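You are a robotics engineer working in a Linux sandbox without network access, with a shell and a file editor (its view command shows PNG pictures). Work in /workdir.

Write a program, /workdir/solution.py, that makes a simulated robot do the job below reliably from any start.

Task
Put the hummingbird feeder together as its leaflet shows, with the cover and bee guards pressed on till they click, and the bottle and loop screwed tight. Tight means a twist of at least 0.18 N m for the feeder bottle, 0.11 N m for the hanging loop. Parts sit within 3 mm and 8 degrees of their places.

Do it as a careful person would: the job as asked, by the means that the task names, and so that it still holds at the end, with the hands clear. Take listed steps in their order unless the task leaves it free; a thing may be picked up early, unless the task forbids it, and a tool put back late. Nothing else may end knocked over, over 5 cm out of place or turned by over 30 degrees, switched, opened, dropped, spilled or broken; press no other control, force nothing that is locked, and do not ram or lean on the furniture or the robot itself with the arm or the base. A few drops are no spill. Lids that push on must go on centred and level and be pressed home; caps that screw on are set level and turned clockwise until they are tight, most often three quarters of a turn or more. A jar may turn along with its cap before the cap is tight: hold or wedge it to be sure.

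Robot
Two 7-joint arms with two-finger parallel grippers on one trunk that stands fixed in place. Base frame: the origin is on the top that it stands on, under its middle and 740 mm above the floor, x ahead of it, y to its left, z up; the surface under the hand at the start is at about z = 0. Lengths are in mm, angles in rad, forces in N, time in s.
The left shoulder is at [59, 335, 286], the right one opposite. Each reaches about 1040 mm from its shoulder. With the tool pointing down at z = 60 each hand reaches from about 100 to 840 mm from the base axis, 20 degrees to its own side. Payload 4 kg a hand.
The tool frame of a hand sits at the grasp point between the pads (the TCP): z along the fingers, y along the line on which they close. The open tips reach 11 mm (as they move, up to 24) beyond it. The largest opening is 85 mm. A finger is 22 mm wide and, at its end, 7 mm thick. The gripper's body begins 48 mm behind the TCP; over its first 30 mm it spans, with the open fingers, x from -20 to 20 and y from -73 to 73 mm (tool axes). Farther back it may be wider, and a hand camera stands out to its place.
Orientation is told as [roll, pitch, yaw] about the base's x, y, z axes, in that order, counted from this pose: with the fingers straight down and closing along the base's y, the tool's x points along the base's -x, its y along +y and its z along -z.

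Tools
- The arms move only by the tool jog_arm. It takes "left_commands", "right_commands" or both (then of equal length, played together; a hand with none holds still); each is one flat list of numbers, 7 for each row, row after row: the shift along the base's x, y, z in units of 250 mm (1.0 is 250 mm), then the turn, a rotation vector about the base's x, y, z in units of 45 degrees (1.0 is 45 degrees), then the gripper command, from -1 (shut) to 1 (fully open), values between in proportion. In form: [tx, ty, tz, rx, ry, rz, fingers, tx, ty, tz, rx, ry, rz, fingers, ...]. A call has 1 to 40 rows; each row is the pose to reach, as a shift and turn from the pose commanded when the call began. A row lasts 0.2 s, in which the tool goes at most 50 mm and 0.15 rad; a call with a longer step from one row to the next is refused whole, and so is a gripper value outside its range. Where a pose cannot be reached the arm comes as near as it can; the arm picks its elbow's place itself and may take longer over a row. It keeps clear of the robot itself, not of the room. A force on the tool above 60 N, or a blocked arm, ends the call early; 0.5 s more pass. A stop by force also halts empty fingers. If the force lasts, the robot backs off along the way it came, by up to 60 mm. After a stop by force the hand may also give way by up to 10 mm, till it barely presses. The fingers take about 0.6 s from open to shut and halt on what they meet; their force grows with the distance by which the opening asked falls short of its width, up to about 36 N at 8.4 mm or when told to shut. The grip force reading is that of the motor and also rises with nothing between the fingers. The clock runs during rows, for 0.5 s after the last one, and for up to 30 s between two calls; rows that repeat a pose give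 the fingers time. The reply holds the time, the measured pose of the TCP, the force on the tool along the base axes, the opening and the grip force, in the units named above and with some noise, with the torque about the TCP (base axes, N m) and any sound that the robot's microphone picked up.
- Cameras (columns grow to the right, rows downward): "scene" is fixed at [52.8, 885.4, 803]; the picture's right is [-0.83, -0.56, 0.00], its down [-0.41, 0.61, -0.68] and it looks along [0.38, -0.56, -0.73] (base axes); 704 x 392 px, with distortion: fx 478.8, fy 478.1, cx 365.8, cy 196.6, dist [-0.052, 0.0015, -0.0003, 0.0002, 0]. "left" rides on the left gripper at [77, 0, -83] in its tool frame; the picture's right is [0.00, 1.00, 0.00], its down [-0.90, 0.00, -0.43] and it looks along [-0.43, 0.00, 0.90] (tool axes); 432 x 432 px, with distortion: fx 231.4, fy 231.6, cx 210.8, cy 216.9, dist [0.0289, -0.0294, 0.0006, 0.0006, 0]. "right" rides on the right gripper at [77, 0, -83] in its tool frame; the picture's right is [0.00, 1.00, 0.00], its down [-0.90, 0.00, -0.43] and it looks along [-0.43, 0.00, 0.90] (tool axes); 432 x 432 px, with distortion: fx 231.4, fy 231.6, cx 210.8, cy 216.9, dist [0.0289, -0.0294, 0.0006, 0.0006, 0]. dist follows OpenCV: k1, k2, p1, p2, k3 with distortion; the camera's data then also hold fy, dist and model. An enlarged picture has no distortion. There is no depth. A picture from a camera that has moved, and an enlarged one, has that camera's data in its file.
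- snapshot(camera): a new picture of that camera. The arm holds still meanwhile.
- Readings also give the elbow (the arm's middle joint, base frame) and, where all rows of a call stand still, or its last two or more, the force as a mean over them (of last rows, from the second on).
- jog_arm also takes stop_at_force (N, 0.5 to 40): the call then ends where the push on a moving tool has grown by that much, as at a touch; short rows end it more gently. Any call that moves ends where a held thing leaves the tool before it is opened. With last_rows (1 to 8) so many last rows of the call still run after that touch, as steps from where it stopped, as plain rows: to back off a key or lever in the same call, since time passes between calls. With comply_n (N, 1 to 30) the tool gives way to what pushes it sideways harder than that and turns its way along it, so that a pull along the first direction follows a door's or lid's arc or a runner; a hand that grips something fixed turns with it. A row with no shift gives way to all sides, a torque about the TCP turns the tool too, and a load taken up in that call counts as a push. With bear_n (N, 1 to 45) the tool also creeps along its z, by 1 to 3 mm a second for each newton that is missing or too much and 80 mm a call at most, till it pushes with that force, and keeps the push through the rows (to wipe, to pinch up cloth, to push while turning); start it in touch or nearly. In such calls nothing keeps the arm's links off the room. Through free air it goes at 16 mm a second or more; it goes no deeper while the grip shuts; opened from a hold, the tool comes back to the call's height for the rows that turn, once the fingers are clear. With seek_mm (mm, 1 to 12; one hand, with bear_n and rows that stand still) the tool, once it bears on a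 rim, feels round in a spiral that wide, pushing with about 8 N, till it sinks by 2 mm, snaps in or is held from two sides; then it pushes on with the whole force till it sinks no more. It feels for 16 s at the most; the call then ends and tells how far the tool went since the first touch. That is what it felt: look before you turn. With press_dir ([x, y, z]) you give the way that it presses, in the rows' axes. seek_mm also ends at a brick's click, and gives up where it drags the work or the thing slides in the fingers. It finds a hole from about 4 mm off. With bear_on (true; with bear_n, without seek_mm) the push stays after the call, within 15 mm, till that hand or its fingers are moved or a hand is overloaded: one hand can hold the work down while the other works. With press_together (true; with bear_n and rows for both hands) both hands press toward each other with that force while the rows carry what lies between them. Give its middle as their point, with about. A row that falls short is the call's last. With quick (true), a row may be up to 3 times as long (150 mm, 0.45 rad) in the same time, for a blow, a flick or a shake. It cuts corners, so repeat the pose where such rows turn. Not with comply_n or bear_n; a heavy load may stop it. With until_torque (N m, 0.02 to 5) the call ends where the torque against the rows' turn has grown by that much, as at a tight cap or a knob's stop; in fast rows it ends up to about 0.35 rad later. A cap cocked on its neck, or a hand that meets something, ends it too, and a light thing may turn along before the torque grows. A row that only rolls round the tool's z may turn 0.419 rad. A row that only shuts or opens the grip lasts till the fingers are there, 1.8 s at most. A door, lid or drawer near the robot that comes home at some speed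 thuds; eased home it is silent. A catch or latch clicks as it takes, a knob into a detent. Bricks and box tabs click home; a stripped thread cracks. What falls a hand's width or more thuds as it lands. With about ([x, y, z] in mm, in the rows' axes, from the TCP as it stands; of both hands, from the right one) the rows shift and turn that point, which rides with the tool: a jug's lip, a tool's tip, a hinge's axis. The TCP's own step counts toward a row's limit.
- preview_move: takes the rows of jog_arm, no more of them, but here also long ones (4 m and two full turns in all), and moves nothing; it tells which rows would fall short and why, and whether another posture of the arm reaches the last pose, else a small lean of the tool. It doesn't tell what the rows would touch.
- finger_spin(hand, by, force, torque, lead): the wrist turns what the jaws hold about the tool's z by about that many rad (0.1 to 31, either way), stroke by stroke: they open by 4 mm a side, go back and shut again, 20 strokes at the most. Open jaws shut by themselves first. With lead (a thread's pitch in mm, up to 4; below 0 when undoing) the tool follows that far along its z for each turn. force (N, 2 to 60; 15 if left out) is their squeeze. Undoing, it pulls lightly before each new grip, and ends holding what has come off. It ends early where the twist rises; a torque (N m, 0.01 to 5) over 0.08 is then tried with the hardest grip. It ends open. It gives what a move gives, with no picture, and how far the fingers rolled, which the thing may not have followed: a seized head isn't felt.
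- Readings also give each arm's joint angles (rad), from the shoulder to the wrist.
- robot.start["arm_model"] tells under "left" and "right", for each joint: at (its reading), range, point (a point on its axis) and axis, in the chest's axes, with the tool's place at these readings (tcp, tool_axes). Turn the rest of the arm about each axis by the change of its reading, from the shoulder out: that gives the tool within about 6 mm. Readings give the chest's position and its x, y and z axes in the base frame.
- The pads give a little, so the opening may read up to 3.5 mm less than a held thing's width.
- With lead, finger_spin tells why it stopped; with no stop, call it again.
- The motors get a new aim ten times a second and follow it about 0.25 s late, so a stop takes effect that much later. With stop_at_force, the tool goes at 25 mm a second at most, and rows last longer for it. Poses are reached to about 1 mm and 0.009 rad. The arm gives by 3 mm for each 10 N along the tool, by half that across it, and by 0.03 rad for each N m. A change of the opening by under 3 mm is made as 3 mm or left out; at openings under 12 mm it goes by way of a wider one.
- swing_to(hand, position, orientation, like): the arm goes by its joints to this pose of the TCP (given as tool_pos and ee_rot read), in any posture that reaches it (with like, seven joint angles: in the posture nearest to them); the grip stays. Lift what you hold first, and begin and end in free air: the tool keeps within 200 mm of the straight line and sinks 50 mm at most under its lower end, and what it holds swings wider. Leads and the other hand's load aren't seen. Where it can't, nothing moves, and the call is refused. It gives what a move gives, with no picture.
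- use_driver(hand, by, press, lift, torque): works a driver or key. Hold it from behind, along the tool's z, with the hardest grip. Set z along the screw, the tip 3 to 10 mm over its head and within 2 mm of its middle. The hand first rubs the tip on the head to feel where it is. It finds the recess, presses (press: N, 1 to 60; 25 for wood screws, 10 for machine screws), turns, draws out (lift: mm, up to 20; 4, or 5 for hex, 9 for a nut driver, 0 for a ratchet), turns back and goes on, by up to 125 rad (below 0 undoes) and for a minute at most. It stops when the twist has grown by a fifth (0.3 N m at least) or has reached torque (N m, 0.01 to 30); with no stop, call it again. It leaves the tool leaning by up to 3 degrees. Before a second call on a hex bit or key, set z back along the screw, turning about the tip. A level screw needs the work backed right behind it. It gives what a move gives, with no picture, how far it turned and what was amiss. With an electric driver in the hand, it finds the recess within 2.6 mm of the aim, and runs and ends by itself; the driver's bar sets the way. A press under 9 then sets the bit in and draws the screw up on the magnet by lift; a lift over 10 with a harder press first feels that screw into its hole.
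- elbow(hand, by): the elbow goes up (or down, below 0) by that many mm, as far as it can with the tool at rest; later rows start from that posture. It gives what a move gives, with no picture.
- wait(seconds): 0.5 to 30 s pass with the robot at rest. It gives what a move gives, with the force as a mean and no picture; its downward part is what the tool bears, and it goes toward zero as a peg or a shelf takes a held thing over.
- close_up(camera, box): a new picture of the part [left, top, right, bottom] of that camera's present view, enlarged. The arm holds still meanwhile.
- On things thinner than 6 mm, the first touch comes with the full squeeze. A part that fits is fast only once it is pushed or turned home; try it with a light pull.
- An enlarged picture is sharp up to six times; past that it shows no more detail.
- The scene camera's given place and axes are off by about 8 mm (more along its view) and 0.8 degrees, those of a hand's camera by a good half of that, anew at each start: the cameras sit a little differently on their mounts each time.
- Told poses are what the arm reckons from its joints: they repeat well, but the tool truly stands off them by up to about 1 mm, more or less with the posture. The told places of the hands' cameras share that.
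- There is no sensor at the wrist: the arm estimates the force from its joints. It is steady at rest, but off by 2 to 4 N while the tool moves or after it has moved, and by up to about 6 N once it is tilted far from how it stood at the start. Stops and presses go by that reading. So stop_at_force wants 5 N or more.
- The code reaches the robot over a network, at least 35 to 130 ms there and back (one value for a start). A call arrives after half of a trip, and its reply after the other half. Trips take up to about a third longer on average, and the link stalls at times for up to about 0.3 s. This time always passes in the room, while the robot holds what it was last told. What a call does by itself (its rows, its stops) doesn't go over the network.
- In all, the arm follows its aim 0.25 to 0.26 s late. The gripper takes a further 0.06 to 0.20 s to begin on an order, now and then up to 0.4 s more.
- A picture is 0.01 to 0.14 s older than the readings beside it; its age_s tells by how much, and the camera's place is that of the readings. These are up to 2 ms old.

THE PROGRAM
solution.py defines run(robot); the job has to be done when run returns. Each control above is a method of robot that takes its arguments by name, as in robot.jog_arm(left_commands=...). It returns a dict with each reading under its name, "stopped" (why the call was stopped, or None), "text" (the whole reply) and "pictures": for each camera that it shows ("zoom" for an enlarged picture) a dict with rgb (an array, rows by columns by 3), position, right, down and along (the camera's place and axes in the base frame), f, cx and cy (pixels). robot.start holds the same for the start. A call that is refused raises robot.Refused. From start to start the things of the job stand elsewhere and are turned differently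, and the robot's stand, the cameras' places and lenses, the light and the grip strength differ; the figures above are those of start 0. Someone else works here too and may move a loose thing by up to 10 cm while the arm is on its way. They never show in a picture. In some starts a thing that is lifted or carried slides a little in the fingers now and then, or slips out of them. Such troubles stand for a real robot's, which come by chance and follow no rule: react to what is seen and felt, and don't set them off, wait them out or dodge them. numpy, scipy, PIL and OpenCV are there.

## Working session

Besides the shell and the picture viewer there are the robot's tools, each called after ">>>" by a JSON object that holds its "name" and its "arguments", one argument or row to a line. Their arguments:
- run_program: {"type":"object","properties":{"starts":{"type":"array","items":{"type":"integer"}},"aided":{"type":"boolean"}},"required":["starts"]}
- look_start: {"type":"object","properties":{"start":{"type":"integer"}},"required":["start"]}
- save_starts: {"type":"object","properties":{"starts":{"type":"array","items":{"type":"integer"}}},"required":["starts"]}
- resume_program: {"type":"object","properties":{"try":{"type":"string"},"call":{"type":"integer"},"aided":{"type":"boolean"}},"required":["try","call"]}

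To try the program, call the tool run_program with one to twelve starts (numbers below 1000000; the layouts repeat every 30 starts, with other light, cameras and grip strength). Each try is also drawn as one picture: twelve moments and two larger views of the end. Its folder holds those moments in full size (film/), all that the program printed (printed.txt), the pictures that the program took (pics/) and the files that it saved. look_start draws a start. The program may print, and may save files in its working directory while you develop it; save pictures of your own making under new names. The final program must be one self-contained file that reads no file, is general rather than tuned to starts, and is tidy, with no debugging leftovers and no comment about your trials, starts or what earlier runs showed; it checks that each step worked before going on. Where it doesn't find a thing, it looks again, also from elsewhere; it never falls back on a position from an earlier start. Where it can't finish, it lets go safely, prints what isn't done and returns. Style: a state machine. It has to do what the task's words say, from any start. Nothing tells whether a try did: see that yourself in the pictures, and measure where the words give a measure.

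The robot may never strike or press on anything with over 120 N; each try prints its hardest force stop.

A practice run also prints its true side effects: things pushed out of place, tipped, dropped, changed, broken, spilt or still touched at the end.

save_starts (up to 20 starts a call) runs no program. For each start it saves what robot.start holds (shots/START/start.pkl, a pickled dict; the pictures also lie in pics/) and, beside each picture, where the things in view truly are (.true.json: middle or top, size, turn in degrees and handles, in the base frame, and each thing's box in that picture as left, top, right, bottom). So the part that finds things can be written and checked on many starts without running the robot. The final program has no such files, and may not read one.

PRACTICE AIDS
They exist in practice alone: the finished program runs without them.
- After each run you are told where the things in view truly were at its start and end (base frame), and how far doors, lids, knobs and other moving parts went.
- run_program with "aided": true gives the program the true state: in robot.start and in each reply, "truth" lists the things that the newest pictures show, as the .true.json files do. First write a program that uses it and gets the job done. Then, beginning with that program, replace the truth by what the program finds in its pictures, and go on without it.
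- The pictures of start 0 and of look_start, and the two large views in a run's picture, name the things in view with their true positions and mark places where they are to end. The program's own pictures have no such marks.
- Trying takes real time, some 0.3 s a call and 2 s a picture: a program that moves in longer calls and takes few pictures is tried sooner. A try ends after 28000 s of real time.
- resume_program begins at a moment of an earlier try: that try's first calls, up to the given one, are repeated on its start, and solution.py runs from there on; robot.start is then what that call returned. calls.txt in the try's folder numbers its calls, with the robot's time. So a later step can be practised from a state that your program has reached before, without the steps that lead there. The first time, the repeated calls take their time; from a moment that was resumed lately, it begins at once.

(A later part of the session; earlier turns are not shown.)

```bash
cd /workdir; cat src/g_bench.py src/i_eye.py
```

```text
# --------------------------------------------------------------------------- what stands where

MAP_LOW, MAP_HIGH = (-60, -450), (800, 800)
ROBOT_COLUMNS = np.array([[60, 335, 48, 340], [60, -335, 48, 340], [0, 0, 70, 500]], float)


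class Feeder:
    """The parts that are together so far, each with its place in the feeder's frame."""

    def __init__(self):
        self.frame, self.places, self.turn_known = None, [], True

    def count(self, kind):
        return sum(other is kind for other, _ in self.places)

    def open_places(self, kind):
        """Where a part of this kind is still to go."""
        points = circle(PORT_CIRCLE, kind.seat, 4) if kind.count > 1 else [UP * kind.seat]
        return [upright(point) for point in points
                if not any(other is kind and norm(place.p - point) < 1 for other, place in self.places)]

    def parts(self):
        return [Part(kind, self.frame @ place) for kind, place in self.places]

    def shape(self, *shown):
        """Its pieces. Only those of the kinds named show their edges; the others just hide what is behind them."""
        pieces = []
        for kind, place in self.places:
            if kind in shown:
                pieces += [(cue, place.apply(points)) for cue, points in kind.shape]
            elif kind is FLOWER:
                pieces.append((None, place.apply(lathe((16, 0), (16, 10)))))
            elif kind is not BASIN:
                pieces += [(None, place.apply(points)) for cue, points in kind.shape if cue != "hole"]
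        return pieces


class Bench:
    """The loose parts, the feeder, the other things and the bare table top."""

    def __init__(self):
        self.parts, self.feeder, self.site = [], Feeder(), None
        self.room = self.sure_room = ROBOT_COLUMNS    # with and without the specks that may be errors of depth
        self.mistakes, self.margins = [], None

    def loose(self, kind):
        return [part for part in self.parts if part.kind is kind]

    def columns(self, without=None, feeder=True):
        parts = [part for part in self.parts if part is not without] + (self.feeder.parts() if feeder else [])
        return np.vstack([self.room] + [part.columns() for part in parts])

    def read(self, views, gains, clouds):
        """Makes the map anew from wide views and the points that they show in depth."""
        overview = Overview(views, gains, MAP_LOW, MAP_HIGH, ROBOT_COLUMNS[:1])
        self.follow_feeder(overview)
        together, before, self.parts = self.feeder.parts(), self.parts, []
        tall = room_columns(clouds, together)
        for kind in KINDS:
            wanted = kind.count - self.feeder.count(kind)
            hits = sorted(overview.find(kind) if wanted else [], key=lambda hit: len(same_as(hit, self.mistakes)))
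            self.parts += [hit for hit in hits if plausible(hit, self.parts + together, tall)][:wanted]
        for part in self.parts:
            part.troubles = sum(old.troubles for old in same_as(part, before))
        self.room, self.sure_room = (np.vstack([ROBOT_COLUMNS, room_columns(clouds, self.parts + together, least)])
                                     for least in (1, 5))
        self.margins = overview.table_margins(self.parts + together)

    def follow_feeder(self, overview):
        """Finds the feeder by its widest part, in case it has been moved."""
        feeder = self.feeder
        kind = next((kind for kind in (PERCH, COVER, BASIN) if feeder.count(kind)), None)
        for hit in overview.find(kind, kind.seat)[:1] if kind else []:
            if 8 < norm(hit.frame.p - feeder.frame.p) < 150:
                feeder.frame, feeder.turn_known = upright(hit.frame.p, feeder.frame.yaw), False
                self.site = hit.frame.p

    def forget_specks(self):
        """Keeps only the sure columns of the room; tells whether that changes anything."""
        changed, self.room = len(self.room) > len(self.sure_room), self.sure_room
        return changed

    def spots(self, shoulder, radius, step):
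        """Points with that much table round them, where the hand can work from straight above."""
        x, y = np.mgrid[MAP_LOW[0]:MAP_HIGH[0]:step, MAP_LOW[1]:MAP_HIGH[1]:step]
        points = np.c_[x.ravel(), y.ravel(), np.zeros(x.size)]
        cells = ((points[:, :2] - MAP_LOW) / CELL).astype(int)
        reach = np.hypot(*(points - shoulder)[:, :2].T)
        ahead = points[:, 0] > 170 + 0.4 * np.maximum(0, 100 - points[:, 1])
        keep = (self.margins[cells[:, 1], cells[:, 0]] > radius) & (reach > 275) & (reach < 580) & ahead
        return points[keep], reach[keep]

    def free_spots(self, shoulder, part, radius):
        """Places (cost, point) to lay a part aside, clear of the other things and of the site."""
        points, reach = self.spots(shoulder, max(radius + 12, 35), 16)
        room = np.minimum(distances(points, self.columns(part)), np.hypot(*(points - self.site)[:, :2].T) - 90) - radius
        costs = (((reach - 380) / 200) ** 2 + np.maximum(0, 45 - room) / 15
                 + np.hypot(*(points - part.frame.p)[:, :2].T) / 400)
        order = [k for k in np.argsort(costs) if room[k] > 8]
        return [(costs[k], points[k]) for k in order[:150]]

    def site_cost(self, points, part):
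        """What it costs to build at these points on account of a loose part: 1 or more to lay it aside."""
        gap = distances(points, part.columns())
        if part.kind is BASIN:
            return np.zeros(len(points))
        if part.kind in (COVER, PERCH):
            return np.where(gap < 66, math.inf, np.maximum(0, 80 - gap) / 30)
        return np.where(gap < (100 if part.kind in (BOTTLE, LOOP) else 86), {BOTTLE: 5, LOOP: 2}.get(part.kind, 1), 0)

    def choose_site(self, shoulder, other_shoulder):
        """Where to build: easy for both arms, with as few parts to lay aside as may be."""
        points, reach = self.spots(shoulder, 62, 8)
        room = np.minimum(distances(points, self.sure_room), distances(points, self.room) + 40)
        across = np.hypot(*(points - other_shoulder)[:, :2].T)
        costs = (((reach - 410) / 130) ** 2 + (np.maximum(0, 590 - across) / 80) ** 2
                 + (np.maximum(0, across - 780) / 80) ** 2 + (np.maximum(0, 140 - room) / 25) ** 2
                 + sum(self.site_cost(points, part) for part in self.parts))
        costs[(reach < 320) | (room < 100)] = math.inf
        if not np.isfinite(costs).any():
            raise Lost("there is no room to build the feeder")
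        self.site = points[costs.argmin()]

    def in_the_way(self, part):
        """The parts to lay aside first: those on the site of the basin, and those that crowd a troublesome part."""
        return [other for other in self.parts if other is not part and (
            part.kind is BASIN and self.site_cost(self.site[None], other)[0] >= 1
            or part.troubles > other.troubles + 1 and gap_between(part, other) < 35)]


def distances(points, columns):
    """For each point, how far the nearest column stands from it."""
    return np.array([(np.hypot(*(columns[:, :2] - point[:2]).T) - columns[:, 2]).min(initial=999) for point in points])


def gap_between(part, other):
    own = part.columns()
    return (distances(own, other.columns()) - own[:, 2]).min()


def same_as(part, others):
    return [other for other in others if other.kind is part.kind and norm(other.middle - part.middle) < 20]


def plausible(part, others, tall):
    """Whether a likely part lies on the table in a place that nothing else takes."""
    own = part.columns()
    over = tall[tall[:, 3] > own[:, 3].max() + 30]
    crowded = np.sum(distances(over, own) < 6) > 2 + part.kind.radius / 4
    return not crowded and all(gap_between(part, other) > -6 for other in others)


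# --------------------------------------------------------------------------- looking

FAR_STATIONS = [(520 + 20 * (-1) ** k, math.radians(35 - 11 * k), 370, -0.5, 0) for k in range(10)]
NEAR_STATIONS = [(250 + 20 * (-1) ** k, math.radians(20 * k - 65), 330, -PI, 0) for k in range(8)]


def turned(frame, angle, pivot):
    """The frame turned about the vertical through the height pivot of its own axis."""
    centre = frame.apply([0, 0, pivot])
    return Frame(centre + turn_z(angle) @ (frame.p - centre), turn_z(angle) @ frame.R)


def find_upright(photo, shape, guess, hidden, reach, period=0.0, turn_known=False):
    """Fits an upright shape: its place first and then, unless it is round, its turn."""
    size = max(np.hypot(*points[:, :2].T).max() for _, points in shape)
    coarse = np.arange(0, period, 0.3) if period and size < 20 else [0.0]
    frame = photo.search(shape, [turned(guess, angle, 0) for angle in coarse], reach, hidden)
    if period and size >= 20 and not turn_known:
        frame = photo.fit(shape, frame, (3, 3, 0, 0, 0, 0), hidden).frame
        marks = [(cue if 30 < norm(points[:, :2].mean(0)) < 60 else None, points) for cue, points in shape]
        frame = photo.search(marks, [turned(frame, angle, 0) for angle in np.arange(-period / 2, period / 2, 0.025)], 0, hidden)
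    return photo.fit(shape, frame, (3, 3, 0, 0, 0, 0.1 if period else 0), hidden)


def find_part(photo, kind, guess, reach):
    """Fits a loose part that rests much as the guess has it."""
    if Part(kind, guess).stands:
        return find_upright(photo, kind.shape, guess, photo.hand, reach, kind.period)
    pivot = kind.height / 2
    shape = [(None if cue == "pale" else cue, points) for cue, points in kind.shape if cue != "hole"]
    if Part(kind, guess).upside_down:
        return find_upright(photo, shape + [("hole", lathe((5.8, 0)))], guess, photo.hand, reach)
    frames = [turned(guess, angle, pivot) for angle in np.arange(-10, 11) * min(0.067, 1.4 / pivot)]
    frame = photo.search(shape, frames, reach, photo.hand)
    return photo.fit(shape, frame, (3, 3, 0, 0, 0, 0.1), photo.hand, pivot=pivot)


def ways_to_rest(part):
    """Frames in which a part may rest about where it was seen; the small ones tumble when they fall."""
    kind, spot = part.kind, part.middle * [1, 1, 0]
    if kind not in (GUARD, LOOP):
        return [part.frame]
    frames = [lying(kind, spot, part.bearing + k * TAU / 5, rest) for k in range(5) for rest in kind.rests]
    return frames + [upright(spot)] + [Frame(spot + UP * kind.height, turn_y(PI))] * (kind is GUARD)


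class Eye:
    """The camera on the working hand."""

    def __init__(self, hand):
        self.hand, self.mount_error, self.gains = hand, ORIGIN, None
        self.lens = hand.link.robot.start["pictures"][hand.side]

    def photo(self, point, radius):
        """An enlarged picture of what lies within the radius of a point."""
        local = (self.hand.pose @ CAMERA_MOUNT @ self.mount_error).inverse().apply(point)
        size, scale = len(self.lens["rgb"]), self.lens["f"] / local[2]
        half = min(size // 2 - 1, max(36, round(radius * scale)))
        centre = np.clip([self.lens["cx"], self.lens["cy"]] + scale * local[:2], half, size - half)
        picture = self.hand.picture([int(v) for v in (*(centre - half), *(centre + half))])
        photo = Photo(View(picture, self.mount_error, self.hand.gap), self.gains)
        if self.hand.held:
            photo.hand |= photo.mask([self.hand.load.apply(points) for _, points in self.hand.held.kind.shape], 1.5)
        return photo

    def sweep(self, shift):
        """Wide pictures of the whole bench, from two arcs high above it."""
        hand, pictures = self.hand, []
        hand.asked = FULL_OPENING
        hand.climb(370, 540)
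        for station in FAR_STATIONS + NEAR_STATIONS:
            hand.unflip()
            hand.follow(hand.arc([hand.polar_now(), np.add(station, [0, shift, 0, 0, 0])]))
            hand.raise_elbow()
            pictures.append(hand.picture())
        self.gains = table_colour([View(picture, self.mount_error) for picture in pictures])
        return pictures

    def study(self, pictures):
        """Hands the bench the views of a sweep, with the points that neighbours among them show in depth."""
        views = [View(picture, self.mount_error) for picture in pictures]
        clouds = [stereo_points(arc[k], [arc[k - 1], arc[k + 1]])
                  for arc in (views[:len(FAR_STATIONS)], views[len(FAR_STATIONS):]) for k in range(1, len(arc) - 1)]
        self.hand.bench.read(views, self.gains, clouds)

    def calibrate(self, guard):
        """Finds how the camera sits on the hand, from photos of a bee guard from many sides."""
        hand, photos = self.hand, []
        views = [((0, 0), 66), ((50, 30), 100), ((30, -40), 170)]
        for twist in np.linspace(-5.4, -0.8, 5):
            views.reverse()
            for aside, height in views:
                pose = tool_pose(guard.frame.p + UP * (height + 20), hand.polar(guard.frame)[1] + twist)
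                pose = pose.moved(-pose.R @ [*aside, 0])
                try:
                    hand.travel(pose)
                except Trouble:
                    continue
                photos.append(self.photo(guard.middle, 28))
        error, miss = mount_error(photos, GUARD.shape, guard.frame) if len(photos) >= 10 else (None, math.inf)
        if miss < 0.5:
            self.mount_error = error
        return miss < 0.5

    def locate(self, part):
        """Puts right the place of a loose part, from where the hand is."""
        kind = part.kind
        photo = self.photo(part.middle, max(kind.radius, kind.height / 2) + 18)
        fit = find_part(photo, kind, part.frame, 8)
        if fit.support < 0.9:
            others = [find_part(photo, kind, guess, 22) for guess in ways_to_rest(part)]
            fit = max(fit, *others, key=lambda other: other.support + 0.08 * (other.frame.R[:, 2] @ part.frame.R[:, 2]))
        if fit.support < 0.52:
            self.hand.bench.mistakes.append(part)
            raise Lost(f"the {kind.name} is not where it was")
        part.frame = fit.frame

    def locate_feeder(self):
        """Puts right the place and turn of the feeder, by the parts that are fast on its base."""
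        feeder = self.hand.bench.feeder
        photo = self.photo(feeder.frame.apply([0, 0, 30]), 82)
        shape, period = (feeder.shape(COVER, GUARD), PI / 2) if feeder.count(COVER) else (feeder.shape(BASIN), 0)
        for reach in (6, 22):
            fit = find_upright(photo, shape, feeder.frame, photo.hand, reach, period, feeder.turn_known and reach == 6)
            if fit.support > 0.55 and fit.length > 50:
                feeder.frame, feeder.turn_known = fit.frame, True
                return photo
        raise Lost("the feeder is not where it was")

    def locate_rod(self):
        """Puts right the place of the feeder by its top, where the moat and the loop go."""
        feeder = self.hand.bench.feeder
        photo = self.photo(feeder.frame.apply([0, 0, 165]), 45)
        frame, reach = feeder.frame, 14
        for kind in (MOAT, BOTTLE) if feeder.count(MOAT) else (BOTTLE,):
            fit = find_upright(photo, feeder.shape(kind), frame, photo.hand, reach)
            if fit.support < 0.45:
                raise Lost("the feeder is not where it was")
            frame, reach = fit.frame, 1.5
        feeder.frame = frame
        return photo

    def sees_in_place(self, photo, kind, place):
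        """Whether the photo shows a part at its place on the feeder."""
        frame = self.hand.bench.feeder.frame @ place
        fit = find_upright(photo, kind.shape, frame, photo.hand, 5, kind.period, turn_known=True)
        return fit.support > 0.45 and norm(fit.frame.p - frame.p) < 2.5
```

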